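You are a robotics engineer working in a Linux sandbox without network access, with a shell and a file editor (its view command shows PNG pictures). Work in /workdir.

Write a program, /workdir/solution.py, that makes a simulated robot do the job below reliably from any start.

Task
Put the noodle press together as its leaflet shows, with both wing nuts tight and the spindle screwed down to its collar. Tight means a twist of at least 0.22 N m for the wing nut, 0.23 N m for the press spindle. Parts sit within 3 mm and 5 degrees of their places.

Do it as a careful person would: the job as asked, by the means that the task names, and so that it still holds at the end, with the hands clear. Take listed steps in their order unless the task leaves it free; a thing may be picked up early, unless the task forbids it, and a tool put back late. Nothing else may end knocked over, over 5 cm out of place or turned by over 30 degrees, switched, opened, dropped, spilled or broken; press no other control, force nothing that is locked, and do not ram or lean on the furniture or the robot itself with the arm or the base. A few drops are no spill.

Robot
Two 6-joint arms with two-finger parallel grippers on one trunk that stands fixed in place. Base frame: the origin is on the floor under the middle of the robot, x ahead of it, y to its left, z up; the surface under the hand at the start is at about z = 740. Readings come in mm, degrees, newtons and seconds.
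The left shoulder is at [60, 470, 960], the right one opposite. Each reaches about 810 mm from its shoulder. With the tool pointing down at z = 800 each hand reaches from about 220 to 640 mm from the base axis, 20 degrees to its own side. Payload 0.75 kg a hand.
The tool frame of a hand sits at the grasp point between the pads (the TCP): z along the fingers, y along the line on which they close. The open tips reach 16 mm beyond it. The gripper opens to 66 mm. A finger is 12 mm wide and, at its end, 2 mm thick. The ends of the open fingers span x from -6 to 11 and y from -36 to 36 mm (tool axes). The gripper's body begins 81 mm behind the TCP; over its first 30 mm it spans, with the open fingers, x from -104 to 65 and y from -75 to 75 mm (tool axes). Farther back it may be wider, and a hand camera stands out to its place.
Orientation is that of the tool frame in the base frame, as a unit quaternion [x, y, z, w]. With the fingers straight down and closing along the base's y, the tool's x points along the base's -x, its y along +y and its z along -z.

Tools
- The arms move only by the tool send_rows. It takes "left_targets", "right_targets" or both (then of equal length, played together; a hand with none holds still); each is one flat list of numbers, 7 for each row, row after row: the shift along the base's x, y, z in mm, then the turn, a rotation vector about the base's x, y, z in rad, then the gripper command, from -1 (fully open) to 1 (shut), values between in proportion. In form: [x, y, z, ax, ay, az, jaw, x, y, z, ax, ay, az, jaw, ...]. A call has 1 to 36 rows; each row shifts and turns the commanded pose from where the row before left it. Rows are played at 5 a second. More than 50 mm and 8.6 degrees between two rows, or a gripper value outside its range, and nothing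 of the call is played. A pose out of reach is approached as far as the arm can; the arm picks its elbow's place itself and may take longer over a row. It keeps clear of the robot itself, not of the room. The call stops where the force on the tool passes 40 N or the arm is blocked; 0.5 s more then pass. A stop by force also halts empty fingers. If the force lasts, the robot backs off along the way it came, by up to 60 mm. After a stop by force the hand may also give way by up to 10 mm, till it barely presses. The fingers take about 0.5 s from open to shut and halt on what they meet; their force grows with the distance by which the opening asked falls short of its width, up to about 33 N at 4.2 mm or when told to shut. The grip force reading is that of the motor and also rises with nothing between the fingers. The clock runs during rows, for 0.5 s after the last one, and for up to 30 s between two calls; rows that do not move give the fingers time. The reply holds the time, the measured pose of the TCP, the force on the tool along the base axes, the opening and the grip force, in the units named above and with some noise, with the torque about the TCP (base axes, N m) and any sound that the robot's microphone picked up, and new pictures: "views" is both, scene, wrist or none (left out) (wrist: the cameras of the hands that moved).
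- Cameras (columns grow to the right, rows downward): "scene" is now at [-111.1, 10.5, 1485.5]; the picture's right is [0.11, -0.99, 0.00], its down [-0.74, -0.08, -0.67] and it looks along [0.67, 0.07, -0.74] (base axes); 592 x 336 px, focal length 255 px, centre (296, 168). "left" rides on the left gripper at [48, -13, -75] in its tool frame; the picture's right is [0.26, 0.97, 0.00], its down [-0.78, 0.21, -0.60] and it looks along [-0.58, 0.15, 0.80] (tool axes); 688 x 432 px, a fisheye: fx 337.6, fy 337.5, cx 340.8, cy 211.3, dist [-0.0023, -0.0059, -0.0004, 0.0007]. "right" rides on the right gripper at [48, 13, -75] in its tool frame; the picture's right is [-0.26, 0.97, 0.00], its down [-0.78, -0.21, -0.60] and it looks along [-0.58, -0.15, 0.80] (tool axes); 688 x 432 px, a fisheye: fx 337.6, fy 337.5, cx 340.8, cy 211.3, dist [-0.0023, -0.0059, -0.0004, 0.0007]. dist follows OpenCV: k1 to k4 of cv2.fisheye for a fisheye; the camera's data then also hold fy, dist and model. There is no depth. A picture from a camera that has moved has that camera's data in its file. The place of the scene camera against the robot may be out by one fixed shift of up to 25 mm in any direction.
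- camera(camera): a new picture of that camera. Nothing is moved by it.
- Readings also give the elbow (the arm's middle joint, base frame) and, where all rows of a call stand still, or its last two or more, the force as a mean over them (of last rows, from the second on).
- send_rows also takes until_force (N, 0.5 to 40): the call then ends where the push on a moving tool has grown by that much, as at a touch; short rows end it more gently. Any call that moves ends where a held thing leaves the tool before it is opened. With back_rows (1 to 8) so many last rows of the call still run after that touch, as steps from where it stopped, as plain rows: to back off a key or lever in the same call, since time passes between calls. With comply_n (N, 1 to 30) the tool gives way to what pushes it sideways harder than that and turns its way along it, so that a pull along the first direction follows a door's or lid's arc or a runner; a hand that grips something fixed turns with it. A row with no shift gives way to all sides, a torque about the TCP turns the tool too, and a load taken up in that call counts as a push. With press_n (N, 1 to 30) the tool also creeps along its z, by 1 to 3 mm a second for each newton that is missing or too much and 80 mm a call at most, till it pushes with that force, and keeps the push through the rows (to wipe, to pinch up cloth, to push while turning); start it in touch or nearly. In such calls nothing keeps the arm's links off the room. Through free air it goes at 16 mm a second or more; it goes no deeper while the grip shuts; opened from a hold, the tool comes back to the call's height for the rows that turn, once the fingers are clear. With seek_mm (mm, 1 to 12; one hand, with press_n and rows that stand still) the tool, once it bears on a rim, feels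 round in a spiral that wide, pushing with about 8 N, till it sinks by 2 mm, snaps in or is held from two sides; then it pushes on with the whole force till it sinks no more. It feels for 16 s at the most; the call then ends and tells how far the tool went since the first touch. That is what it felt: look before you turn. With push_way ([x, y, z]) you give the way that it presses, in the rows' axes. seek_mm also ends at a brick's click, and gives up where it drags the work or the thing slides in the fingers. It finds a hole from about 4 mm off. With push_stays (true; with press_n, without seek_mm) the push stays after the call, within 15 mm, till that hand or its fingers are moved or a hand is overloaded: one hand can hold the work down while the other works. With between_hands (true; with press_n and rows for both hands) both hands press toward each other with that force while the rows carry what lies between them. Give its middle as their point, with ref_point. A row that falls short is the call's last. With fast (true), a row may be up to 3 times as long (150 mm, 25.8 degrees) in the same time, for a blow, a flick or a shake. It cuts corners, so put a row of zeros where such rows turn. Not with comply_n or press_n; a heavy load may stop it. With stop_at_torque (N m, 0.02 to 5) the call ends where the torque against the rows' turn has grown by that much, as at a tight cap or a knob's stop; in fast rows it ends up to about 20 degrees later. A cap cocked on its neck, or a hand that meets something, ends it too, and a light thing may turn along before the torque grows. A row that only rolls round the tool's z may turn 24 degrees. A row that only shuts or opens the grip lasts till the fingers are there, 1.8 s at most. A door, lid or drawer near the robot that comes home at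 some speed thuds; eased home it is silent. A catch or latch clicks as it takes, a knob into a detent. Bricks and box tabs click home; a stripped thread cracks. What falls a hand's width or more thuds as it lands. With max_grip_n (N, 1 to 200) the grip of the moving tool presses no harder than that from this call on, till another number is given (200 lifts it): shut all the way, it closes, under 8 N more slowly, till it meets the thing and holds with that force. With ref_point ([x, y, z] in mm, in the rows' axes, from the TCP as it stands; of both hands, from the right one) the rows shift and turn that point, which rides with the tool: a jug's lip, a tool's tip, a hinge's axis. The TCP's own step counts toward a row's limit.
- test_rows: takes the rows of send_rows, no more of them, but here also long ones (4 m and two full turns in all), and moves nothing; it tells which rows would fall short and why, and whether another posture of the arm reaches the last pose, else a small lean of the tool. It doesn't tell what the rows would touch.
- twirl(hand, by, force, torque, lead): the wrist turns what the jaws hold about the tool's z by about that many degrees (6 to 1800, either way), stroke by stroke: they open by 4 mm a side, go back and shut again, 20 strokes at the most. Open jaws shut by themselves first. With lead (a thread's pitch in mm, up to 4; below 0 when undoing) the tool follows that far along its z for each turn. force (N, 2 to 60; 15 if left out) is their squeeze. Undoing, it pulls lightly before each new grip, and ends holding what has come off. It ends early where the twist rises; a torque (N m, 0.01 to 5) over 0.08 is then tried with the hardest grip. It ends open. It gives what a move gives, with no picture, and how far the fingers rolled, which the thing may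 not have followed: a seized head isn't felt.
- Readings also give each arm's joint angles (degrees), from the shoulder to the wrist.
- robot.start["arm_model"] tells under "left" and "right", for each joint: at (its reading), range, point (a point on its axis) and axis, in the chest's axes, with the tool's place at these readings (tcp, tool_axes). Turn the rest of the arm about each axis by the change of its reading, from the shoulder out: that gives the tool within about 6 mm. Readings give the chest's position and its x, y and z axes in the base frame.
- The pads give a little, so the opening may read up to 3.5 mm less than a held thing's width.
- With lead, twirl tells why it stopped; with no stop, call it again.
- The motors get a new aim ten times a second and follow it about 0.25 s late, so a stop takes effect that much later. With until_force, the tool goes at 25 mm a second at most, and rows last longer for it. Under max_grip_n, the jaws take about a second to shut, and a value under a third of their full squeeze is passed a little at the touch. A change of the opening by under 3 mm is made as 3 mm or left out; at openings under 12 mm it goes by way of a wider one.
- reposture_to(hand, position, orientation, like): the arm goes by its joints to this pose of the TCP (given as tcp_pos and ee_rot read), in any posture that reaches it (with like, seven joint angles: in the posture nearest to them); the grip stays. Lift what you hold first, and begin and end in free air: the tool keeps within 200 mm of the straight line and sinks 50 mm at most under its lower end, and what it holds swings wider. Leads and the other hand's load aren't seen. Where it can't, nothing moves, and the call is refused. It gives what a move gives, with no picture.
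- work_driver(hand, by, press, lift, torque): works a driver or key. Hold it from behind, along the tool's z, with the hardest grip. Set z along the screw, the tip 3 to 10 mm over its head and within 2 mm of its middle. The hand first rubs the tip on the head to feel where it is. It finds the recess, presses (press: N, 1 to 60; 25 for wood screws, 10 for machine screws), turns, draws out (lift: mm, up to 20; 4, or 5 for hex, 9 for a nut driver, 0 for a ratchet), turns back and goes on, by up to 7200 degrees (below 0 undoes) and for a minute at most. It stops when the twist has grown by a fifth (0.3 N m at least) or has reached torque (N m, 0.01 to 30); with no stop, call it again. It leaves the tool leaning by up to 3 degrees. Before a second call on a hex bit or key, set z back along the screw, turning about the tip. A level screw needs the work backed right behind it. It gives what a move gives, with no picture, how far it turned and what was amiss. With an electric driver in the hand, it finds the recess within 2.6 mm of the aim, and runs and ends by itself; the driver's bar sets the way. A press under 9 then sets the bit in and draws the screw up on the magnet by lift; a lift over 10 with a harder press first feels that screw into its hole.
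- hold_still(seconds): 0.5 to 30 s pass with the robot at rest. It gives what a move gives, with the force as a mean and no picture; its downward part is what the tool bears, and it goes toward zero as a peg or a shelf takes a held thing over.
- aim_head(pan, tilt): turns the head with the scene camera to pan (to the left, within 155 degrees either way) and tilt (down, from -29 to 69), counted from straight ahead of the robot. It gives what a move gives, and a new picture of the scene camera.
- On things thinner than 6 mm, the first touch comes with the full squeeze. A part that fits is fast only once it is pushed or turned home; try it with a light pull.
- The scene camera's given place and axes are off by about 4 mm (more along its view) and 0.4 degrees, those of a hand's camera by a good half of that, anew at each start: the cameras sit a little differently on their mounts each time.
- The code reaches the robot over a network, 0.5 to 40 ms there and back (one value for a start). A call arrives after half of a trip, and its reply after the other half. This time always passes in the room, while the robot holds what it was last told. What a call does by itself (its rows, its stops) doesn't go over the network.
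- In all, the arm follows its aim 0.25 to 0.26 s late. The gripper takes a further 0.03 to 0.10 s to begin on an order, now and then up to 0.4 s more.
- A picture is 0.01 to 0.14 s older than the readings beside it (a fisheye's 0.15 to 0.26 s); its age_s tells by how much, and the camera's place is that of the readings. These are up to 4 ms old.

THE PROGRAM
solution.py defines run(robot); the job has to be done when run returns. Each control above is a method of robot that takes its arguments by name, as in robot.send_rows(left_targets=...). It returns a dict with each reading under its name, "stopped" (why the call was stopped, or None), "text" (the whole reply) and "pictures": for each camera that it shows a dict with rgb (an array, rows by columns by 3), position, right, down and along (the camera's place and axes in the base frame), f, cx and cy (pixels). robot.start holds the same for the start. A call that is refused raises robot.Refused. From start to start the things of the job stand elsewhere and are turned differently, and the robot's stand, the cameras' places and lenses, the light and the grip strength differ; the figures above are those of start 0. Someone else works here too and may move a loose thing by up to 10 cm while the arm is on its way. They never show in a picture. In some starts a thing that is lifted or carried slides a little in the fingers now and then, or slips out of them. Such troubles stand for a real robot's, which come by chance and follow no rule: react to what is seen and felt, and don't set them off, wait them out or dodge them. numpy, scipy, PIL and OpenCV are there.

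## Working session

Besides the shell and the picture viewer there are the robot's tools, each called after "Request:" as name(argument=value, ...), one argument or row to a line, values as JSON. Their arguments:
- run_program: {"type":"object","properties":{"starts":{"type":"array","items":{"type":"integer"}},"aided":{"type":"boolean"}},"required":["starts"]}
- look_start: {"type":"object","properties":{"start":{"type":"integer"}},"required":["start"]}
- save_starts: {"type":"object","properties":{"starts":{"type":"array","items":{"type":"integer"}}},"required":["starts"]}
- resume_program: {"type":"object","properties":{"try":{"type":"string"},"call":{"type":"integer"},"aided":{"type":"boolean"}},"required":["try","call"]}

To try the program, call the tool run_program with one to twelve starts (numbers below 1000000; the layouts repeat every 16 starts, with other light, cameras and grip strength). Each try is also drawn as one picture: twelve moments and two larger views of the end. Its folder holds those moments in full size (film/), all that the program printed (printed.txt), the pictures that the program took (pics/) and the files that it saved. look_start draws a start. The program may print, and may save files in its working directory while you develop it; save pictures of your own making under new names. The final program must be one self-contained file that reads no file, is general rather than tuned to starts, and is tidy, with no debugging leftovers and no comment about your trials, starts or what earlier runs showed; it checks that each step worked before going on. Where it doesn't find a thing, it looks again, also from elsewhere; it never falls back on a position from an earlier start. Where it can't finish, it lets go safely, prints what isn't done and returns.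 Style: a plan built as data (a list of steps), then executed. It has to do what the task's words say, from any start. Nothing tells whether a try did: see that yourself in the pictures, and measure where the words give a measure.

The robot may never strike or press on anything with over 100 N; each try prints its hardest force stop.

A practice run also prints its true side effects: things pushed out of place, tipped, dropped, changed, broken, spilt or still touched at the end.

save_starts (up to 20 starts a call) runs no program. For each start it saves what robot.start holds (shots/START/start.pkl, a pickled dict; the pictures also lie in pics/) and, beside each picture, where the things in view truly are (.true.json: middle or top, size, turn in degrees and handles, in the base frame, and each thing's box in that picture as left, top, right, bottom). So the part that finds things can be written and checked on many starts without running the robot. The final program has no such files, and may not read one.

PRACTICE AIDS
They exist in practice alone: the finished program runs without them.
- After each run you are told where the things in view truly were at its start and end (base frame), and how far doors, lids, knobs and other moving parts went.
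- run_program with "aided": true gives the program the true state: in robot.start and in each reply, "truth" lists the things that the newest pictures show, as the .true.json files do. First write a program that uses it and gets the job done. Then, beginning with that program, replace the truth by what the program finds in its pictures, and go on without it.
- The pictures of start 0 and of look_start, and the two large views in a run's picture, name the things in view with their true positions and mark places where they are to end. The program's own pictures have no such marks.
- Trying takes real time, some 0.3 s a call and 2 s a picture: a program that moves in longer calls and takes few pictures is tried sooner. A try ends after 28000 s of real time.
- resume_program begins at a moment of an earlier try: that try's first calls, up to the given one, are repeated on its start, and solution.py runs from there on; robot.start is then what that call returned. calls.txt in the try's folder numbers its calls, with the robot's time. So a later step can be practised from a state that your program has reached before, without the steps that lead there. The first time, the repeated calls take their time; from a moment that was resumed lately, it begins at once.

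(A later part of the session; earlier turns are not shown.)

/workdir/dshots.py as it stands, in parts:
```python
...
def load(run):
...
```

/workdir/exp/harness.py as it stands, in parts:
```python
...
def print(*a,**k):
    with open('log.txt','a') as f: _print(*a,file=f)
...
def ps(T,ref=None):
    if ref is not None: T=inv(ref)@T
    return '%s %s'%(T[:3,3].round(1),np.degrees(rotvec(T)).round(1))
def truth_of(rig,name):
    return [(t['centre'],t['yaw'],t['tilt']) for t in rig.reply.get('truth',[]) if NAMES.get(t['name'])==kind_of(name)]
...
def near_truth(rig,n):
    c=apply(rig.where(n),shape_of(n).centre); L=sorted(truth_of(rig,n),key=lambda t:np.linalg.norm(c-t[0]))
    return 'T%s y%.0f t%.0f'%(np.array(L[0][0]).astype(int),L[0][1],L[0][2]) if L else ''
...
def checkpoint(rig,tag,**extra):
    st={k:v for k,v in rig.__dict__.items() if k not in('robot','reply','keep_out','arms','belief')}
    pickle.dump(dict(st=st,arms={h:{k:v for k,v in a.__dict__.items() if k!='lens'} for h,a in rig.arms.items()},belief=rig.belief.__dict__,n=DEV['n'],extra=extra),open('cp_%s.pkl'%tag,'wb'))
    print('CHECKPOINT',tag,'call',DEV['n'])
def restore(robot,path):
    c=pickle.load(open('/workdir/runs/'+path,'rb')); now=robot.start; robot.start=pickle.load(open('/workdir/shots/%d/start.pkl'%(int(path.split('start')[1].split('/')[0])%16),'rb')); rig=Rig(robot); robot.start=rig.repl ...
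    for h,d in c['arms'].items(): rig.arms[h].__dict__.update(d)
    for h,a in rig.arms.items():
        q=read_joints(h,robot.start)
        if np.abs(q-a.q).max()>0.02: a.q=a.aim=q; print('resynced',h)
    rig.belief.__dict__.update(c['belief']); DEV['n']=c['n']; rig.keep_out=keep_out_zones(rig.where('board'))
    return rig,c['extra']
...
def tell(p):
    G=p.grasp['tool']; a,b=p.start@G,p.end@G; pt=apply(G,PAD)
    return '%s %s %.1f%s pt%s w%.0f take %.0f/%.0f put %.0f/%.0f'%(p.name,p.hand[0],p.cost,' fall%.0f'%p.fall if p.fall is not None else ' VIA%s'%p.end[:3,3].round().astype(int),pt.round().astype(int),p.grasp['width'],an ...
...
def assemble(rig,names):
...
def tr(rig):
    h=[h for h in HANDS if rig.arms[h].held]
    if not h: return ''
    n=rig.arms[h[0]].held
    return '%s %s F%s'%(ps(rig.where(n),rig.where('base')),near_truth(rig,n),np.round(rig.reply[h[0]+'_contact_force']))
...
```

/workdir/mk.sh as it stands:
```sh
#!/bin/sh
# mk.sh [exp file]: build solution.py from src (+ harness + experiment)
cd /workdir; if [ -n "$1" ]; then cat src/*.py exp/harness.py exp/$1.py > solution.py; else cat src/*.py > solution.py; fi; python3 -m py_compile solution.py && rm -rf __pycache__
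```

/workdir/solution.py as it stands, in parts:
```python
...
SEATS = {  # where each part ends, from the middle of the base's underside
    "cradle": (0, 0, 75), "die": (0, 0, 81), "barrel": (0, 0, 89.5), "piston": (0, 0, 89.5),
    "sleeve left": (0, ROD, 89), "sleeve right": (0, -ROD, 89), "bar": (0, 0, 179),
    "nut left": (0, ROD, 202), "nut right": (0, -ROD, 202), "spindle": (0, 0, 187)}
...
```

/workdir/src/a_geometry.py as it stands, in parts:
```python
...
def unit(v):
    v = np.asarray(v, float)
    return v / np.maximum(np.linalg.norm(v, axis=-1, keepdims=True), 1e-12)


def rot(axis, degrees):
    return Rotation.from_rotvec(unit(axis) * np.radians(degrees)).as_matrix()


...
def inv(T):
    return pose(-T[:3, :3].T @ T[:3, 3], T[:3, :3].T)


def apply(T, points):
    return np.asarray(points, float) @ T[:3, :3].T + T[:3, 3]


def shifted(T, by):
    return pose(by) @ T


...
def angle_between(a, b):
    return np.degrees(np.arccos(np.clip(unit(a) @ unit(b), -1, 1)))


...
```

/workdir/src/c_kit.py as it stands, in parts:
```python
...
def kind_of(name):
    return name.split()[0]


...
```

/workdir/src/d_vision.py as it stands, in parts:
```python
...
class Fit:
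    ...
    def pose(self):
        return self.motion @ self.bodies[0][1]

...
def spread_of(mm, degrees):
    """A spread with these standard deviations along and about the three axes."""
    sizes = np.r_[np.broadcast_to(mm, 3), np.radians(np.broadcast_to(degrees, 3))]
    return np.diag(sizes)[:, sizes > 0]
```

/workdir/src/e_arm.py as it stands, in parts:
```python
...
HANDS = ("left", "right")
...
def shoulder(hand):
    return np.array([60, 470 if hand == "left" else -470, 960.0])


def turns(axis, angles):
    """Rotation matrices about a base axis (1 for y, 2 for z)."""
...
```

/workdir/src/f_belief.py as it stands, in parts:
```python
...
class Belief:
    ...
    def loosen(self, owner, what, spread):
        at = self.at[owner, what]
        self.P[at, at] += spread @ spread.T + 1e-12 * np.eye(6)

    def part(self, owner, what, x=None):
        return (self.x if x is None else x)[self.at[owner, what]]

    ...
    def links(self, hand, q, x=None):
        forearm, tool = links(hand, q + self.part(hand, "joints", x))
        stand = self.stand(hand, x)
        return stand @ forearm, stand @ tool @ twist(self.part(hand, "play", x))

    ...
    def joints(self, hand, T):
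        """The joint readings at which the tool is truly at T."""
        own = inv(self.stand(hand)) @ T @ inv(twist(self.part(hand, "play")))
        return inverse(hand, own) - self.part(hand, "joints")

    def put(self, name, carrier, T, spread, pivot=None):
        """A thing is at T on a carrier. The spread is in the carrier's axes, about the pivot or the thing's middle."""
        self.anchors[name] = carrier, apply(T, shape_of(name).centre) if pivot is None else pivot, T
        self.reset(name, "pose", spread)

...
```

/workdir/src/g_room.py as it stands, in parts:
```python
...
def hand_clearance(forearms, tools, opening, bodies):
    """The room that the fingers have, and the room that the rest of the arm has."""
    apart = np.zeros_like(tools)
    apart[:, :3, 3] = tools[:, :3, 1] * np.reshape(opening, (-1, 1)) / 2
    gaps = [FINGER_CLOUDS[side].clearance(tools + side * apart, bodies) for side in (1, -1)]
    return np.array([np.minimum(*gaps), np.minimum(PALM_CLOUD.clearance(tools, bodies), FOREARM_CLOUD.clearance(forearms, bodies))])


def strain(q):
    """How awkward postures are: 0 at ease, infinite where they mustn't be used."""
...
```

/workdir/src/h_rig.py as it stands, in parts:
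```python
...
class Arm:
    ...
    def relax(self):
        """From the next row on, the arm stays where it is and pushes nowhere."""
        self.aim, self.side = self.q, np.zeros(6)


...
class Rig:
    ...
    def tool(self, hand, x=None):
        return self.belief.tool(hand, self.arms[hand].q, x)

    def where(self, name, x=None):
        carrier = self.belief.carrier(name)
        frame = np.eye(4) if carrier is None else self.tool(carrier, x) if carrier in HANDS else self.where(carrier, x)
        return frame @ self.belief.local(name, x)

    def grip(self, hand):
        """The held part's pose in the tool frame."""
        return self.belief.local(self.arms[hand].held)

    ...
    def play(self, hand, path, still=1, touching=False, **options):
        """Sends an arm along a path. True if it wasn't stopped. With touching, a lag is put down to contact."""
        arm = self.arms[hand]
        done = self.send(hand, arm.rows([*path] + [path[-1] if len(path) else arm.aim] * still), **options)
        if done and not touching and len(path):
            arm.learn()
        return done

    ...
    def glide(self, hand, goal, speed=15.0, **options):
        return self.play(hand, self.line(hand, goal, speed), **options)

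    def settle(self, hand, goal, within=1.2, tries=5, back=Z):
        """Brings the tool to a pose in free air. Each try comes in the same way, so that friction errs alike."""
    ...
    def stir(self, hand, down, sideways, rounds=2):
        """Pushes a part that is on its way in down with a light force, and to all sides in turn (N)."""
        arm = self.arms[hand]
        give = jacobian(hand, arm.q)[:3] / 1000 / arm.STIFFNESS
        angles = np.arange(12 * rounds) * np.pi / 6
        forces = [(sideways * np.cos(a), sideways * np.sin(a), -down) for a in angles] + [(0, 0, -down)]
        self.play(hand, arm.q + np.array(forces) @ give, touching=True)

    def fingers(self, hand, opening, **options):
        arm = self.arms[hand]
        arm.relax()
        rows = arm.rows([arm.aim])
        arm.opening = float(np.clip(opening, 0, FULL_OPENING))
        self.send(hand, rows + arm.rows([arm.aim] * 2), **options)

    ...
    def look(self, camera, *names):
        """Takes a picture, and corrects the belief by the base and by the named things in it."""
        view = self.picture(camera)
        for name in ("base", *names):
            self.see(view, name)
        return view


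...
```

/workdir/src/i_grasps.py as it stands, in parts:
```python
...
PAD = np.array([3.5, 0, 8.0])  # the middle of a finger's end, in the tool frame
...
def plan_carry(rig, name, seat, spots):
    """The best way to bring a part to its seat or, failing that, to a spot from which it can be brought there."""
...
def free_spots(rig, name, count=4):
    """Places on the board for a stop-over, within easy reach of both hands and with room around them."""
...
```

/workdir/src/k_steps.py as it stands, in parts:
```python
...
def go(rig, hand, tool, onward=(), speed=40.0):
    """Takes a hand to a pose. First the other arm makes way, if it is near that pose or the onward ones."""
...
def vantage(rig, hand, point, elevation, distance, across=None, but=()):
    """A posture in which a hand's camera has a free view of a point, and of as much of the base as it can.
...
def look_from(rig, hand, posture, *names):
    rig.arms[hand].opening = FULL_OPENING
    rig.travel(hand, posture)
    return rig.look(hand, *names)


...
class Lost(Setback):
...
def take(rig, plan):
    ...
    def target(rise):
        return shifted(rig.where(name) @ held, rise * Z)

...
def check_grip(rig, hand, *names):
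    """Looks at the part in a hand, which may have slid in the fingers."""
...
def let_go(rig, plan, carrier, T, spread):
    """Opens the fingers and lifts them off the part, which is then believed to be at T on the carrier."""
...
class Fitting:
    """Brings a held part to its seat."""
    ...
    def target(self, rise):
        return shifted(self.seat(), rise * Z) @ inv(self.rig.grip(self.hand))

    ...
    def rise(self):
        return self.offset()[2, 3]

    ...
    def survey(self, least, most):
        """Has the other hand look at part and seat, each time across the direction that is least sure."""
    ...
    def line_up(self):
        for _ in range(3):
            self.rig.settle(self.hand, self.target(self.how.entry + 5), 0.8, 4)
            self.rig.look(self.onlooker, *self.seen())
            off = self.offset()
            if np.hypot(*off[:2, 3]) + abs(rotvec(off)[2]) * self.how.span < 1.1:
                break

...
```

```bash
cd /workdir && cat > exp/e21.py <<'E'
def main(robot):
    rig,ex=restore(robot,'028_start9/cp_bar.pkl')
    assemble(rig,['nut right','nut left'])
    name='spindle'
    plan=plan_carry(rig,name,rig.where('base')@pose(SEATS[name]),free_spots(rig,name)); print('PLAN',tell(plan))
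    take(rig,plan); F=Fitting(rig,plan); h=plan.hand
    go(rig,h,F.target(F.how.entry+18),[F.target(0)],30.0); check_grip(rig,h,'bar'); F.survey(1,3); F.line_up()
    checkpoint(rig,'sp_hover',plan=plan.__dict__)
    for r in (8,4,0,-4,-8):
        rig.glide(h,F.target(r),3.0,touching=True); print('to',r,tr(rig))
        if F.rise()>r+3: break
    rig.stir(h,2,2); print('stir',tr(rig)); rig.look(F.onlooker,'spindle','bar')
    checkpoint(rig,'sp_in',plan=plan.__dict__)
    let_go(rig,plan,'base',inv(rig.where('base'))@rig.where(name),spread_of((0.5,0.5,2),(2,2,3))); rig.look(F.onlooker,'spindle','bar')
    checkpoint(rig,'sp_free')
E
./mk.sh e21
```

```text
(no output)
```

Request:
resume_program(
  try="028_start9",
  call=160,
  aided=true,
)

```text
start 9: the program ran to its end; ended at 446 s after 10 calls; force stops 0; side effects: none; picture: runs/029_start9/film.png
truly, at the start (base frame, mm): cradle plate middle [342.0, 190.0, 759.0], turned -90.0 degrees; noodle die middle [572.0, -161.0, 764.0], turned -166.0 degrees; press barrel middle [572.0, 195.0, 789.0], turned -90.0 degrees; piston middle [495.0, 200.0, 781.0], turned 9.0 degrees; spacer sleeve middle [527.0, -257.0, 807.0], turned -90.0 degrees; spacer sleeve middle [527.0, -307.0, 807.0], turned -90.0 degrees; cross bar middle [432.0, 190.0, 760.0], turned -90.0 degrees; wing nut middle [298.0, 60.0, 761.0], turned -7.0 degrees; wing nut middle [363.0, -236.0, 761.0], turned 85.0 degrees; press spindle middle [527.0, -365.0, 803.0], turned 0.0 degrees; press base middle [457.0, -60.0, 857.0], turned -90.0 degrees; noodle press board middle [457.0, -60.0, 746.0], turned -90.0 degrees; drying stand middle [527.0, -315.0, 775.0], turned -90.0 degrees
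truly, at the end (base frame, mm): cradle plate middle [458.0, -61.0, 834.0], turned -90.0 degrees; noodle die middle [572.0, -161.0, 764.0], turned -166.0 degrees; press barrel middle [572.0, 195.0, 789.0], turned -90.0 degrees; piston middle [495.0, 200.0, 781.0], turned 9.0 degrees; spacer sleeve middle [458.0, 9.0, 886.0], turned -28.0 degrees; spacer sleeve middle [456.0, -130.0, 886.0], turned 74.0 degrees; cross bar middle [457.0, -61.0, 939.0], turned -90.0 degrees; wing nut middle [294.0, 60.0, 760.0], turned -7.0 degrees; wing nut middle [329.0, -235.0, 763.0], turned 125.0 degrees; press spindle middle [527.0, -365.0, 803.0], turned 0.0 degrees; drying stand middle [527.0, -315.0, 775.0], turned -90.0 degrees; press base middle [457.0, -60.0, 857.0], turned -90.0 degrees; noodle press board middle [457.0, -60.0, 746.0], turned -90.0 degrees; noodle press leaflet middle [769.0, -66.0, 873.0], turned -94.0 degrees
", line 1871, in assemble
    take(rig,plan); print('    width',rig.arms[plan.hand].width)
    ~~~~^^^^^^^^^^
  File "solution.py", line 1604, in take
    raise Lost("the fingers missed the " + name)
<run_path>.Lost: the fingers missed the nut right

real time 18 s, calls 170
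```

```bash
cd /workdir && cat runs/029_start9/log.txt | head -20; ls runs/029_start9; cat lg.py mont.py; cat runs/029_start9/calls.txt | tail -12 | cut -c1-200
```

```text
PLAN nut right r 1.4 fall0 pt[ 0  3 16] w40 take 35/-5 put 55/-75 1s
 #163 look right | base 0.00/0 z0.0 NO | board 0.73/25 z0.7 | nut right 0.37/55 z0.9 mid [ 363.1 -238.8  761. ] T[ 363 -239  760] y85 t90
 #165 look right | base 0.00/0 z0.0 NO | board 0.70/21 z0.2 NO | nut right 0.35/65 z0.9 mid [ 363.2 -238.6  760.8] T[ 363 -239  760] y85 t90
    settle 0.2|6 1.2|-0
Traceback (most recent call last):
  File "solution.py", line 1850, in run
    try: main(robot)
         ~~~~^^^^^^^
  File "solution.py", line 1901, in main
    assemble(rig,['nut right','nut left'])
    ~~~~~~~~^^^^^^^^^^^^^^^^^^^^^^^^^^^^^^
  File "solution.py", line 1871, in assemble
    take(rig,plan); print('    width',rig.arms[plan.hand].width)
    ~~~~^^^^^^^^^^
  File "solution.py", line 1604, in take
    raise Lost("the fingers missed the " + name)
<run_path>.Lost: the fingers missed the nut right

", line 1871, in assemble
    take(rig,plan); print('    width',rig.arms[plan.hand].width)
calls.txt
film
film.png
log.pkl
log.txt
ov163.jpg
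ov165.jpg
pics
printed.txt
solution.py
import pickle,numpy as np,sys,glob
from scipy.spatial.transform import Rotation as Ro
np.set_printoptions(precision=1,suppress=True,linewidth=200)
# lg.py run hand first last truthname
run,h,a,b,name=sys.argv[1:6]; L=pickle.load(open(glob.glob('/workdir/runs/%s/log.pkl'%run)[0],'rb'))
for n,nm,ar,r in L:
    if not int(a)<=n<=int(b): continue
    t=[(np.array(x['centre']).astype(int).tolist(),int(x['yaw']),x['tilt']) for x in r.get('truth',[]) if name in x['name']]
    rows=np.array(ar.get(h+'_targets',[0]*7)).reshape(-1,7)
    print(n,'%.1f'%r['clock'],len(rows),rows[:,:3].sum(0),'tcp',np.array(r[h+'_tcp_pos']),'F',np.array(r[h+'_contact_force']),'w',r[h+'_gripper_width'],r[h+'_grasp_force'],t,(r['stopped'] or '')[:30])
import sys,cv2,numpy as np
# mont.py out cols scale [r] files...
out,cols,sc=sys.argv[1],int(sys.argv[2]),float(sys.argv[3]); fs=sys.argv[4:]
rot=fs[0]=='r'
if rot: fs=fs[1:]
ims=[]
for f in fs:
    a=cv2.imread(f)
    if rot and 'scene' not in f: a=a[::-1,::-1].copy()
    a=cv2.resize(a,(int(688*sc),int(432*sc)),interpolation=cv2.INTER_AREA if sc<1 else cv2.INTER_CUBIC)
    cv2.putText(a,f.split('/')[-1][:-4],(3,14),0,0.5,(0,255,0),1)
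    ims.append(a)
while len(ims)%cols: ims.append(0*ims[0])
cv2.imwrite(out,np.vstack([np.hstack(ims[i:i+cols]) for i in range(0,len(ims),cols)]))
159 419.0 s send_rows
160 421.1 s send_rows
161 427.7 s send_rows
162 433.2 s send_rows
163 433.9 s send_rows
164 435.6 s send_rows
165 436.4 s send_rows
166 439.1 s send_rows
167 440.8 s send_rows
168 442.5 s send_rows
169 444.1 s send_rows
170 446.0 s send_rows
```

```bash
cd /workdir && python3 lg.py 029_start9 right 160 170 'wing nut'; rm -f pics/a.png; python3 mont.py pics/a.png 2 1.2 runs/029_start9/ov163.jpg runs/029_start9/ov165.jpg
```

```text
161 427.7 26 [-115.2 -139.    -9.6] tcp [ 254.2 -198.4  948.9] F [0.7 2.7 1.5] w 55.9 0.1 [([294, 60, 760], -7, 90), ([363, -239, 760], 85, 90)] 
162 433.2 25 [ 125.4  -35.3 -131.6] tcp [ 375.2 -237.4  815.3] F [-4.9 -2.9  1.1] w 55.9 0.0 [([294, 60, 760], -7, 90), ([363, -239, 760], 85, 90)] 
163 433.9 1 [-0. -0.  0.] tcp [ 375.2 -237.4  815.3] F [-5.8 -2.3  1.5] w 55.9 0.0 [([294, 60, 760], -7, 90), ([363, -239, 760], 85, 90)] 
164 435.6 5 [ -4.6  -5.1 -29.1] tcp [ 375.3 -239.7  789.1] F [2.6 0.5 3.4] w 55.9 0.0 [([294, 60, 760], -7, 90), ([363, -239, 760], 85, 90)] 
165 436.4 1 [ 0. -0.  0.] tcp [ 375.3 -239.7  789.1] F [1.7 1.  2.7] w 55.9 0.1 [([294, 60, 760], -7, 90), ([363, -239, 760], 85, 90)] 
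166 439.1 10 [ 4.7  2.5 -3.5] tcp [ 374.2 -240.6  783.1] F [-6.5 -3.6  2.2] w 55.9 0.0 [([294, 60, 760], -7, 90), ([363, -239, 760], 85, 90)] 
167 440.8 6 [ -0.8   3.  -17.1] tcp [ 376.5 -239.7  766.2] F [-4.  -2.5  2.3] w 55.9 0.0 [([294, 60, 760], -7, 90), ([363, -239, 760], 85, 90)] 
168 442.5 3 [ 2.2 -1.1  4.6] tcp [ 378.4 -239.7  767.8] F [-0.3  0.8  0.7] w 0.0 16.3 [([294, 60, 760], -7, 90), ([329, -235, 763], 125, 0)] 
169 444.1 3 [ 1.7 -0.   1.7] tcp [ 378.7 -239.5  767.3] F [ 4.1  1.7 -1.5] w 55.5 0.1 [([294, 60, 760], -7, 90), ([329, -235, 763], 125, 0)] 
170 446.0 7 [-1.8  2.5 55.3] tcp [ 376.1 -239.6  817.9] F [ 1.  -0.9 -4.2] w 55.5 0.0 [([294, 60, 760], -7, 90), ([329, -235, 763], 125, 0)] 
```

View /workdir/pics/a.png

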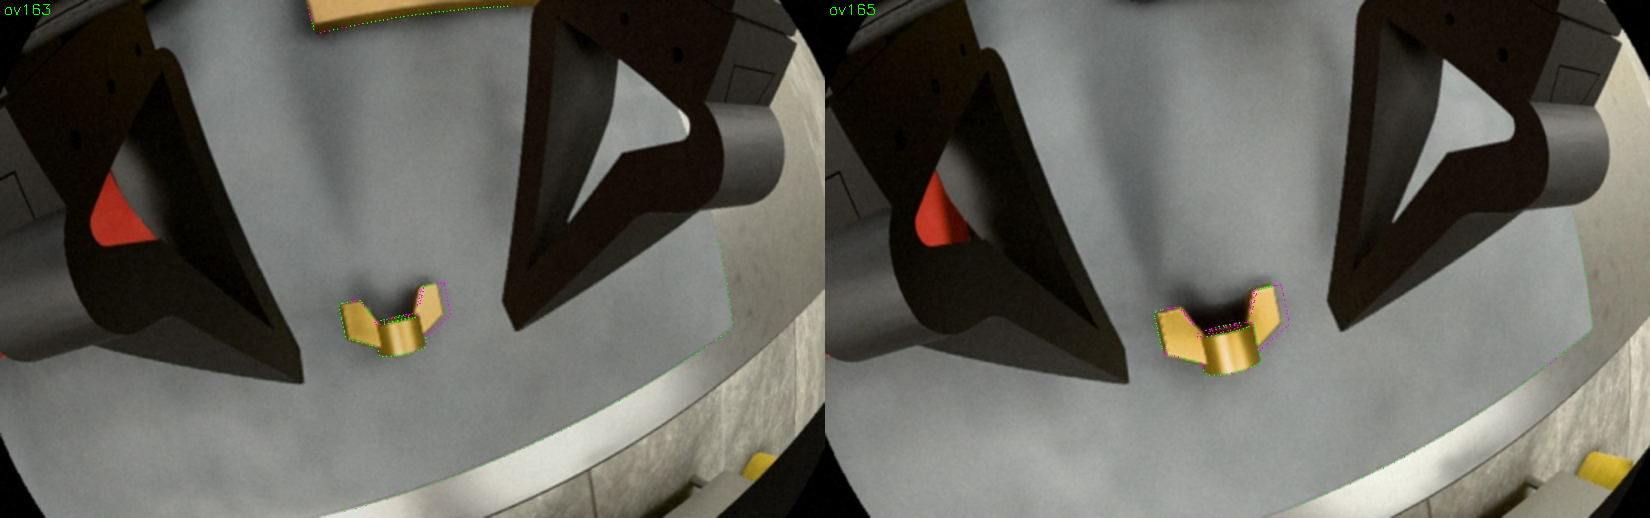

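```bash
cd /workdir && python3 - <<'E'
import pickle,glob,numpy as np
for run in sorted(glob.glob('runs/02[0-8]_start*')):
    try: L=pickle.load(open(run+'/log.pkl','rb'))
    except Exception: continue
    seen=[]; out=[]
    for n,nm,a,r in L:
        for t in r.get('truth',[]):
            if t['name']=='wing nut':
                k=(tuple(int(x) for x in t['centre']),int(t['yaw']),int(t['tilt']))
                if k not in seen and k[0][2]<775: seen.append(k); out.append('%.0fs %s'%(r['clock'],k))
    print(run,out[:9])
E
```

```text
runs/020_start10 ['4s ((419, -137, 761), -76, 90)', '4s ((374, -289, 761), 121, 90)', '23s ((420, -137, 761), -76, 90)', '23s ((372, -287, 760), 121, 90)']
runs/021_start10 ['72s ((372, -287, 760), 121, 90)']
runs/022_start10 ['90s ((372, -287, 760), 121, 90)']
runs/023_start10 ['90s ((372, -287, 760), 121, 90)']
runs/024_start10 ['72s ((372, -287, 760), 121, 90)']
runs/025_start10 ['72s ((372, -287, 760), 121, 90)']
runs/026_start4 ['6s ((389, -183, 761), 15, 90)', '6s ((258, -283, 761), -121, 90)', '15s ((390, -182, 761), 15, 90)', '17s ((392, -182, 760), 15, 90)', '17s ((259, -281, 760), -121, 90)', '91s ((260, -281, 760), -121, 90)', '97s ((392, -182, 760), 16, 90)']
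runs/027_start3 ['6s ((221, 31, 748), -109, 124)', '6s ((394, -243, 761), -118, 90)', '21s ((395, -241, 760), -118, 90)']
runs/027_start4 ['6s ((389, -183, 761), 15, 90)', '6s ((258, -283, 761), -121, 90)', '22s ((392, -182, 760), 15, 90)', '22s ((259, -281, 760), -121, 90)']
runs/027_start8 ['8s ((412, -310, 761), -55, 90)', '8s ((504, -188, 761), -52, 90)', '31s ((414, -313, 760), -55, 90)', '31s ((506, -191, 760), -52, 90)']
runs/028_start10 ['4s ((419, -137, 761), -76, 90)', '4s ((374, -289, 761), 121, 90)', '90s ((419, -134, 760), -76, 90)', '90s ((372, -287, 760), 121, 90)', '333s ((372, -287, 760), 122, 90)', '334s ((373, -287, 760), 122, 90)']
runs/028_start11 ['3s ((427, -45, 761), 176, 90)', '3s ((281, -47, 750), 60, 79)', '110s ((424, -45, 760), 176, 90)', '385s ((281, -47, 750), 61, 79)']
runs/028_start13 ['2s ((348, -55, 761), -55, 90)', '16s ((629, -276, 761), -154, 90)']
runs/028_start14 ['3s ((460, -389, 750), 97, 88)', '3s ((399, -45, 761), -86, 90)', '105s ((399, -42, 760), -86, 90)']
runs/028_start15 ['3s ((224, -36, 749), 63, 86)', '3s ((282, 85, 761), 101, 90)', '79s ((281, 88, 760), 101, 90)', '206s ((224, -36, 749), 62, 86)']
runs/028_start3 ['4s ((221, 31, 748), -109, 124)', '4s ((394, -243, 761), -118, 90)', '105s ((395, -241, 760), -118, 90)']
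runs/028_start7 ['3s ((666, -108, 761), 85, 90)', '3s ((478, -284, 761), 25, 90)', '121s ((666, -105, 760), 85, 90)', '121s ((481, -282, 760), 25, 90)']
runs/028_start9 ['4s ((298, 60, 761), -7, 90)', '4s ((363, -236, 761), 85, 90)', '107s ((295, 60, 761), -7, 90)', '107s ((363, -239, 760), 85, 90)', '108s ((294, 60, 760), -7, 90)']
```

```bash
cd /workdir && cat > exp/e22.py <<'E'
def main(robot):
    rig,ex=restore(robot,'028_start9/cp_bar.pkl')
    for name,incline in (('nut right',0),('nut left',0.8)):
        plan=plan_carry(rig,name,rig.where('base')@pose(SEATS[name]),free_spots(rig,name)); print('PLAN',tell(plan)); h=plan.hand; arm=rig.arms[h]
        level=rig.where(name); held=inv(level)@plan.start@plan.grasp['tool']; c=apply(level,(0,0,11))
        ax=level[:3,2]; S=np.zeros((6,4)); S[0,0]=S[1,1]=3; S[5,2]=0.05; S[3:,3]=ax*0.25
        rig.belief.loosen(name,'pose',S); across=None
        for k in range(2):
            v=look_from(rig,h,vantage(rig,h,c,60,150,across,[name]),'board',name); across=c-v.pose[:3,3]
        T=rig.where(name); roll=np.degrees(np.arcsin(T[2,0])); print('roll',roll)
        sgn=1 if (T@pose(R=rot(Z,5)))[2,0]>T[2,0] else -1
        P=T@pose(R=rot(Z,-sgn*roll*(1-incline))); print('check',P[2,0]); G=P@held
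        arm.opening=52; go(rig,h,shifted(G,45*Z),[shifted(G,10*Z)]); rig.look(h,'board',name)
        G=rig.where(name)@pose(R=rot(Z,-sgn*roll*(1-incline)))@held
        rig.glide(h,shifted(G,20*Z)); rig.settle(h,shifted(G,16*Z),1.2,4)
        rig.glide(h,shifted(G,-6*Z),4.0,touching=True); print('down',ps(rig.tool(h),G),rig.tool(h)[2,3]-G[2,3],np.round(rig.reply[h+'_contact_force']))
        if incline: arm.opening=0; rig.play(h,[],still=3,touching=True)
        else: rig.fingers(h,0)
        print('width',arm.width,near_truth(rig,name))
        arm.held,arm.held_width=name,arm.width; rig.belief.put(name,h,inv(rig.tool(h))@rig.where(name),spread_of(1.5,4),PAD); arm.relax()
        rig.glide(h,shifted(rig.tool(h),40*Z),10.0)
        for k in range(3):
            rig.belief.loosen(name,'pose',spread_of(0.7,3)); rig.look(h,name); print('width',arm.width,ps(rig.grip(h),inv(plan.grasp['tool'])))
            if k<2: rig.play(h,[],still=36); rig.play(h,[],still=36)
        Fitting(rig,plan).run(); rig.look(h,name); checkpoint(rig,name.replace(' ','_'))
    name='spindle'
    plan=plan_carry(rig,name,rig.where('base')@pose(SEATS[name]),free_spots(rig,name)); print('PLAN',tell(plan))
    take(rig,plan); F=Fitting(rig,plan); h=plan.hand
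    go(rig,h,F.target(F.how.entry+18),[F.target(0)],30.0); check_grip(rig,h,'bar'); F.survey(1,3); F.line_up()
    checkpoint(rig,'sp_hover',plan=plan.__dict__)
    for r in (8,4,0,-4,-8):
        rig.glide(h,F.target(r),3.0,touching=True); print('to',r,tr(rig))
        if F.rise()>r+3: break
    rig.stir(h,2,2); print('stir',tr(rig)); rig.look(F.onlooker,'spindle','bar')
    checkpoint(rig,'sp_in',plan=plan.__dict__)
    let_go(rig,plan,'base',inv(rig.where('base'))@rig.where(name),spread_of((0.5,0.5,2),(2,2,3))); rig.look(F.onlooker,'spindle','bar')
    checkpoint(rig,'sp_free')
E
./mk.sh e22
```

```text
(no output)
```

Request:
resume_program(
  try="028_start9",
  call=160,
  aided=true,
)

```text
start 9: the program ran to its end; ended at 730 s after 101 calls; force stops 0; side effects: none; picture: runs/030_start9/film.png
truly, at the start (base frame, mm): cradle plate middle [342.0, 190.0, 759.0], turned -90.0 degrees; noodle die middle [572.0, -161.0, 764.0], turned -166.0 degrees; press barrel middle [572.0, 195.0, 789.0], turned -90.0 degrees; piston middle [495.0, 200.0, 781.0], turned 9.0 degrees; spacer sleeve middle [527.0, -257.0, 807.0], turned -90.0 degrees; spacer sleeve middle [527.0, -307.0, 807.0], turned -90.0 degrees; cross bar middle [432.0, 190.0, 760.0], turned -90.0 degrees; wing nut middle [298.0, 60.0, 761.0], turned -7.0 degrees; wing nut middle [363.0, -236.0, 761.0], turned 85.0 degrees; press spindle middle [527.0, -365.0, 803.0], turned 0.0 degrees; press base middle [457.0, -60.0, 857.0], turned -90.0 degrees; noodle press board middle [457.0, -60.0, 746.0], turned -90.0 degrees; drying stand middle [527.0, -315.0, 775.0], turned -90.0 degrees
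truly, at the end (base frame, mm): cradle plate middle [458.0, -61.0, 834.0], turned -90.0 degrees; noodle die middle [572.0, -161.0, 764.0], turned -166.0 degrees; press barrel middle [572.0, 195.0, 789.0], turned -90.0 degrees; piston middle [495.0, 200.0, 781.0], turned 9.0 degrees; spacer sleeve middle [457.0, 10.0, 886.0], turned -28.0 degrees; spacer sleeve middle [456.0, -130.0, 886.0], turned 74.0 degrees; cross bar middle [456.0, -59.0, 939.0], turned -90.0 degrees; wing nut middle [457.0, 10.0, 965.0], turned 10.0 degrees; wing nut middle [457.0, -130.0, 965.0], turned -163.0 degrees; press spindle middle [456.0, -59.0, 956.0], turned 44.0 degrees; press base middle [457.0, -60.0, 857.0], turned -90.0 degrees; noodle press board middle [457.0, -60.0, 746.0], turned -90.0 degrees; drying stand middle [527.0, -315.0, 775.0], turned -90.0 degrees; noodle press leaflet middle [769.0, -66.0, 873.0], turned -94.0 degrees
real time 303 s, calls 261
```

```bash
cd /workdir && cat runs/030_start9/log.txt | cut -c1-190
```

```text
PLAN nut right r 1.4 fall0 pt[ 0  3 16] w40 take 35/-5 put 55/-75
 #163 look right | base 0.74/169 z0.9 | board 0.63/11 z0.3 NO | nut right 0.47/79 z1.6 mid [ 363.3 -239.5  760.9] T[ 363 -239  760] y85 t90
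 #165 look right | base 0.81/194 z1.0 | board 0.72/34 z1.0 | nut right 0.46/77 z2.7 mid [ 362.8 -239.1  760.5] T[ 363 -239  760] y85 t90
roll 14.590049992452416
check 2.408013340894824e-07
 #167 look right | base 0.00/0 z0.0 NO | board 0.74/26 z0.7 | nut right 0.44/73 z1.0 mid [ 362.9 -239.   760.4] T[ 363 -239  760] y85 t90
    settle 0.0|3 1.2|-0 0.6|-0
down [-1.7  0.6  1. ] [-0.1  0.2  0. ] -1.8244413803654425 [-7. -4.  9.]
width 38.0 T[ 363 -239  760] y84 t90
 #174 look right | base 0.00/0 z0.0 NO | nut right 0.57/109 z0.9 mid [ 362.3 -238.8  801.4] T[ 363 -239  802] y84 t90
width 38.0 [ 0.4  1.1 -1.5] [-0.8 -1.3 17.5]
 #177 look right | base 0.00/0 z0.0 NO | nut right 0.56/108 z0.2 mid [ 362.4 -239.   801.3] T[ 363 -239  802] y84 t90
width 38.0 [ 0.4  0.9 -1.5] [-1.2 -1.2 17.7]
 #180 look right | base 0.00/0 z0.0 NO | nut right 0.56/108 z0.1 mid [ 362.3 -239.   801.2] T[ 363 -239  802] y84 t90
width 38.0 [ 0.4  0.8 -1.5] [-1.2 -1.2 17.8]
 #183 look right | base 0.49/19 z1.6 NO | nut right 0.54/103 z0.8 mid [ 457.8 -131.9  991.1] T[ 458 -132  992] y-165 t1
 #185 look left | base 0.66/119 z0.5 | nut right 0.52/20 z0.3 mid [ 457.9 -131.7  990.7] T[ 458 -132  992] y-165 t1
 #187 look left | base 0.33/12 z0.6 NO | nut right 0.64/92 z0.7 mid [ 457.8 -131.6  990.5] T[ 458 -132  992] y-165 t1
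 #189 look left | base 0.36/12 z0.7 NO | nut right 0.63/94 z0.5 mid [ 457.8 -131.7  990.5] T[ 458 -132  992] y-165 t1
    settle 1.9|12 2.9|-0 1.3|1 0.7|-1
 #193 look left | base 0.38/13 z0.7 NO | nut right 0.54/81 z0.7 mid [ 456.9 -130.6  976.7] T[ 457 -130  978] y-164 t0
    line_up [-0.2  0.7 11.4] [-0.2 -0.1 -0.3] doubt 0.77
    enter True feel=False off [-0.4  0.3 -1.1] [-0.1 -0.2  0. ]
    lower [-0.4  0.3 -1.1] [-0.1 -0.2  0. ]
 #197 look right | base 0.29/8 z0.3 NO | nut right 0.47/105 z1.4 mid [ 456.7 -129.9  964.9] T[ 457 -130  965] y-163 t0
CHECKPOINT nut_right call 197
PLAN nut left l 1.4 fall0 pt[ 0  3 16] w40 take 30/-97 put 60/90
 #200 look left | base 0.68/168 z0.9 | board 0.57/34 z1.3 | nut left 0.35/55 z2.1 mid [292.   60.2 760.9] T[294  60 760] y-7 t90
 #202 look left | base 0.70/138 z1.1 | board 0.62/27 z1.1 | nut left 0.45/72 z2.4 mid [292.6  60.4 760.6] T[294  60 760] y-7 t90
roll 15.20965344728195
check 0.2107743682800013
 #204 look left | base 0.74/31 z0.4 | board 0.68/32 z0.8 | nut left 0.19/24 z0.2 NO mid [292.7  60.4 760.5] T[294  60 760] y-7 t90
    settle 2.3|2 3.8|2 1.7|-0 0.6|-0
down [-4.1 -0.8  1.3] [-0.2 -0.9 -0.1] -3.278747234180514 [-1.  2.  2.]
width 38.8 T[293  61 760] y-9 t90
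 #212 look left | base 0.70/37 z0.3 | nut left 0.49/105 z1.2 mid [291.6  61.7 801.5] T[292  61 803] y-9 t90
width 38.8 [ 0.3  3.3 -3. ] [0.1 0.6 2. ]
 #215 look left | base 0.67/35 z0.1 | nut left 0.49/102 z0.4 mid [291.7  61.7 801.2] T[292  61 803] y-9 t90
width 38.8 [ 0.3  3.  -3.1] [0.1 0.7 2.1]
 #218 look left | base 0.69/36 z0.0 | nut left 0.50/106 z0.2 mid [291.8  61.7 801.1] T[292  61 803] y-8 t90
width 38.8 [ 0.3  2.8 -3.1] [0.  0.8 2. ]
 #221 look left | base 0.41/17 z1.3 NO | nut left 0.50/106 z0.7 mid [457.5   9.6 991.1] T[457   9 992] y10 t1
 #225 look right | base 0.63/70 z0.9 | nut left 0.58/29 z0.4 mid [457.7   9.8 991. ] T[457  10 992] y10 t1
 #228 look right | base 0.60/30 z0.7 | nut left 0.37/48 z0.4 mid [457.5   9.8 991. ] T[457  10 992] y10 t1
    settle 0.7|13 0.7|-1
 #230 look right | base 0.58/29 z0.3 | nut left 0.37/46 z0.3 mid [456.7  10.9 977.7] T[457  11 979] y9 t1
    line_up [-0.2  0.5 12.4] [-0.3  0.1  0.5] doubt 0.58
    enter True feel=False off [ 0.4 -1.1  0.1] [-0.1 -0.3 -0.1]
    lower [ 0.4 -1.1  0.1] [-0.1 -0.3 -0.1]
 #234 look left | base 0.18/3 z0.5 NO | nut left 0.37/76 z0.9 mid [457.1  10.4 965.1] T[457  10 965] y10 t0
CHECKPOINT nut_left call 234
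PLAN spindle r 0.2 fall0 pt[ 0  0 73] w16 take 20/180 put 20/-135
 #236 look right | base 0.00/0 z0.0 NO | board 0.65/32 z0.4 | spindle 0.53/62 z0.5 mid [ 526.8 -364.6  802.9] T[ 527 -365  803] y0 t0
 #238 look right | base 0.00/0 z0.0 NO | board 0.61/25 z0.2 NO | spindle 0.56/93 z1.9 mid [ 527.6 -365.   802.7] T[ 527 -365  803] y0 t0
    settle 1.4|5 1.0|-1
 #245 look right | base 0.29/5 z0.6 NO | spindle 0.57/80 z0.6 mid [ 458.7  -59.9 1009.8] T[ 458  -61 1011] y45 t1 | bar 0.68/151 z1.1 mid [457.  -60.1 938.7] T[457 -61 939] y-90 t0
 #248 look left | base 0.71/67 z0.5 | spindle 0.64/58 z0.9 mid [ 458.3  -60.3 1010.4] T[ 458  -61 1011] y45 t1 | bar 0.74/321 z2.5 mid [456.9 -60.3 938.5] T[457 -61 939] y-90 t0
    settle 1.1|17 1.2|-1 0.4|-0
 #251 look left | base 0.73/66 z0.3 | spindle 0.57/63 z1.4 mid [457.1 -60.9 993.2] T[457 -61 993] y45 t1 | bar 0.73/309 z1.4 mid [457.  -60.4 938.5] T[457 -61 939] y-90 t0
    line_up [-0.4  0.4 13.2] [ 0.2 -0.1  0.1] doubt 0.59
CHECKPOINT sp_hover call 251
to 8 [  0.2  -1.4 195.2] [ -0.3   0.  134.6] T[457 -62 988] y44 t0 F[10.  9.  2.]
to 4 [ -0.4  -1.6 190.4] [ -0.2   0.1 134.6] T[456 -62 984] y44 t0 F[10. 10.  2.]
to 0 [ -0.3  -1.3 187.1] [ -0.3   0.  134.5] T[456 -62 980] y44 t0 F[7. 7. 2.]
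to -4 [ -0.7  -1.3 183.5] [ -0.3   0.1 134.6] T[456 -62 977] y44 t0 F[9. 9. 3.]
to -8 [ -0.8  -1.1 179.6] [ -0.2  -0.  134.7] T[456 -62 973] y45 t0 F[ 9. 11.  2.]
stir [ -4.2  -3.5 169.4] [  0.5   1.4 134.3] T[455 -61 962] y44 t3 F[ 0. -1.  0.]
 #258 look left | base 0.70/65 z0.3 | spindle 0.16/25 z0.7 NO mid [453.4 -63.  962.5] T[455 -61 962] y44 t3 | bar 0.65/262 z1.2 mid [457.  -60.4 938.5] T[457 -61 939] y-90 t0
CHECKPOINT sp_in call 258
 #261 look left | base 0.71/68 z0.3 | spindle 0.22/41 z4.1 NO mid [453.4 -63.  962.5] T[456 -59 956] y44 t0 | bar 0.66/262 z2.5 mid [457.1 -60.5 938.5] T[456 -59 939] y-90 t0
CHECKPOINT sp_free call 261
real time 303 s, calls 261
```

```bash
cd /workdir && cat > src/l_wrench.py <<'E'


# ------------------------------------------------------------------- screwing
class Wrench:
    """Screws a wing nut or the spindle down: the two fingers are the pins of a wrench, which the tool's roll turns."""
    # grip: the height on the part at which the pins bear; depth: how far their tips reach past it; pins: their opening;
    # clear, lift: the opening and the rise that free them for the way back; arm: the part's axis that they push on
    KINDS = {"nut": dict(grip=17, depth=4.5, pins=28, clear=52, lift=0, arm=0),
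             "spindle": dict(grip=73, depth=13, pins=44, clear=44, lift=36, arm=1)}
    END, BACK = np.radians(125), np.radians(250)

    def __init__(self, rig, name):
        self.rig, self.name = rig, name
        self.__dict__.update(self.KINDS[kind_of(name)])
        _, self.hand, self.lean = min(self.stances(), key=lambda stance: stance[0])

    def point(self):
        return apply(self.rig.where(self.name), self.grip * Z)

    def posture(self, roll, rise=0.0, hand=None, lean=None):
        tool = pose(self.point() + rise * Z, self.lean if lean is None else lean) @ pose((self.depth - 16.3) * Z)
        return np.r_[self.rig.belief.joints(hand or self.hand, tool)[:5], roll]

    def stances(self):
        """(cost, hand, the tool's lean) for all ways to stand over the part."""
        rig = self.rig
        bodies = rig.keep_out + rig.bodies([self.name])
        for hand in HANDS:
            out = unit((self.point() - shoulder(hand)) * [1, 1, 0])
            for tilt in range(0, 40, 2):
                lean = rot(np.cross(out, Z), tilt) @ np.c_[-out, np.cross(Z, out), -Z]
                q = np.array([self.posture(roll, rise, hand, lean) for rise in (0, self.lift + 15) for roll in np.linspace(-self.END, self.END, 11)])
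                room = hand_clearance(*rig.belief.links(hand, q), self.clear, bodies).min()
                yield strain(q).max() + (tilt / 15) ** 2 + np.exp(-room / 3), hand, lean

    def roll(self, to, step, **options):
        arm = self.rig.arms[self.hand]
        rolls = np.linspace(arm.aim[5], to, 2 + int(abs(to - arm.aim[5]) / np.radians(step)))[1:]
        return self.rig.play(self.hand, [np.r_[arm.aim[:5], roll] for roll in rolls], touching=True, **options)

    def across(self):
        """The roll at which the fingers stand on either side of the part's wings."""
        q = np.array([self.posture(roll) for roll in np.radians(np.arange(-165, 15, 3))])
        return q[np.abs(self.rig.belief.tool(self.hand, q)[:, :3, 1] @ self.rig.where(self.name)[:3, self.arm]).argmin(), 5]

    def tool(self, roll, rise=0.0):
        return self.rig.belief.tool(self.hand, self.posture(roll, rise))
E
cat > exp/e23.py <<'E'
def state(W):
    rig,h=W.rig,W.hand; arm=rig.arms[h]
    tq=np.array(rig.reply[h+'_wrist_torque'])@rig.tool(h)[:3,2]
    return 'roll %.1f lag %s tq %.2f w%.0f tool %s F%s %s base %s'%(np.degrees(arm.q[5]),np.degrees(arm.aim-arm.q).round(1),tq,arm.width,(rig.tool(h)[:3,3]-W.tool(arm.q[5])[:3,3]).round(1),np.round(rig.reply[h+'_contact_force']),near_truth(rig,W.name),truth_of(rig,'base'))
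def main(robot):
    rig,ex=restore(robot,'030_start9/cp_sp_free.pkl')
    rig.belief.put('spindle','base',pose((0,0,163),rot(Z,134)),spread_of((0.5,0.5,1),(1,1,4)))
    for name,fast,most in (('nut right',10,0.6),('nut left',10,2.0),('spindle',0,0.6)):
        W=Wrench(rig,name); h=W.hand; arm=rig.arms[h]; print(name,h,'tilt',angle_between(W.lean[:,2],-Z))
        r0=W.across(); arm.opening=W.clear; go(rig,h,W.tool(r0,W.lift+25),[W.tool(r,0) for r in np.linspace(-2.2,2.2,7)]); rig.look(h,name)
        r0=W.across(); rig.settle(h,W.tool(r0,W.lift+3),1.5,3); rig.glide(h,W.tool(r0),3); print(state(W))
        for k in range(16):
            arm.opening=W.pins; rig.play(h,[],still=2)
            if k<fast: ok=W.roll(W.END,8.4,stop_at_torque=0.2)
            else: ok=W.roll(W.END,1.5,stop_at_torque=0.12)
            print(k,ok,state(W))
            if not ok: break
            arm.opening=W.clear
            if W.lift: rig.glide(h,shifted(rig.tool(h),W.lift*Z),10)
            else: rig.play(h,[],still=1)
            W.roll(W.END-W.BACK,8.4)
            rig.belief.anchors[name]=(*rig.belief.anchors[name][:2],shifted(rig.belief.anchors[name][2],-0.62*Z))
            if W.lift: rig.glide(h,W.tool(arm.aim[5]),6,touching=True)
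        checkpoint(rig,'seated_'+name.replace(' ','_'))
        for k in range(40):
            W.roll(arm.aim[5]+np.radians(1),1.5); print('  ',state(W))
            if np.degrees(arm.aim[5]-arm.q[5])*0.18>most: break
        W.roll(arm.q[5]-np.radians(15),4); arm.opening=W.clear; rig.play(h,[],still=1); rig.glide(h,shifted(rig.tool(h),50*Z),10); print('off',state(W))
        rig.belief.loosen(name,'pose',spread_of((0,0,1.5),(0,0,40))); rig.look(h,name)
        checkpoint(rig,'tight_'+name.replace(' ','_'))
E
./mk.sh e23
```

```text
(no output)
```

Request:
resume_program(
  try="030_start9",
  call=261,
  aided=true,
)

```text
start 9: the program ran to its end; ended at 2291 s after 385 calls; force stops 0; side effects: none; picture: runs/031_start9/film.png
truly, at the start (base frame, mm): cradle plate middle [342.0, 190.0, 759.0], turned -90.0 degrees; noodle die middle [572.0, -161.0, 764.0], turned -166.0 degrees; press barrel middle [572.0, 195.0, 789.0], turned -90.0 degrees; piston middle [495.0, 200.0, 781.0], turned 9.0 degrees; spacer sleeve middle [527.0, -257.0, 807.0], turned -90.0 degrees; spacer sleeve middle [527.0, -307.0, 807.0], turned -90.0 degrees; cross bar middle [432.0, 190.0, 760.0], turned -90.0 degrees; wing nut middle [298.0, 60.0, 761.0], turned -7.0 degrees; wing nut middle [363.0, -236.0, 761.0], turned 85.0 degrees; press spindle middle [527.0, -365.0, 803.0], turned 0.0 degrees; press base middle [457.0, -60.0, 857.0], turned -90.0 degrees; noodle press board middle [457.0, -60.0, 746.0], turned -90.0 degrees; drying stand middle [527.0, -315.0, 775.0], turned -90.0 degrees
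truly, at the end (base frame, mm): cradle plate middle [458.0, -61.0, 834.0], turned -90.0 degrees; noodle die middle [572.0, -161.0, 764.0], turned -166.0 degrees; press barrel middle [572.0, 195.0, 789.0], turned -90.0 degrees; piston middle [495.0, 200.0, 781.0], turned 9.0 degrees; spacer sleeve middle [457.0, 10.0, 886.0], turned -28.0 degrees; spacer sleeve middle [456.0, -130.0, 886.0], turned 74.0 degrees; cross bar middle [457.0, -59.0, 939.0], turned -91.0 degrees; wing nut middle [457.0, 10.0, 965.0], turned -127.0 degrees; wing nut middle [457.0, -130.0, 963.0], turned -50.0 degrees; press spindle middle [457.0, -59.0, 950.0], turned 44.0 degrees; press base middle [457.0, -60.0, 857.0], turned -90.0 degrees; noodle press board middle [457.0, -60.0, 746.0], turned -90.0 degrees; noodle press leaflet middle [769.0, -66.0, 873.0], turned -94.0 degrees; drying stand middle [527.0, -315.0, 775.0], turned -90.0 degrees; staff t-shirt middle [624.0, 473.0, 784.0], its own corners (two of the hem, then the upper outer ends) [[530.0, 464.0, 744.0], [634.0, 492.0, 742.0], [543.0, 343.0, 752.0], [554.0, 532.0, 741.0]], the middle of its top edge [735.0, 440.0, 745.0], 12% lying open; folded staff t-shirt middle [457.0, 731.0, 769.0], turned -89.0 degrees
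real time 1743 s, calls 646
```

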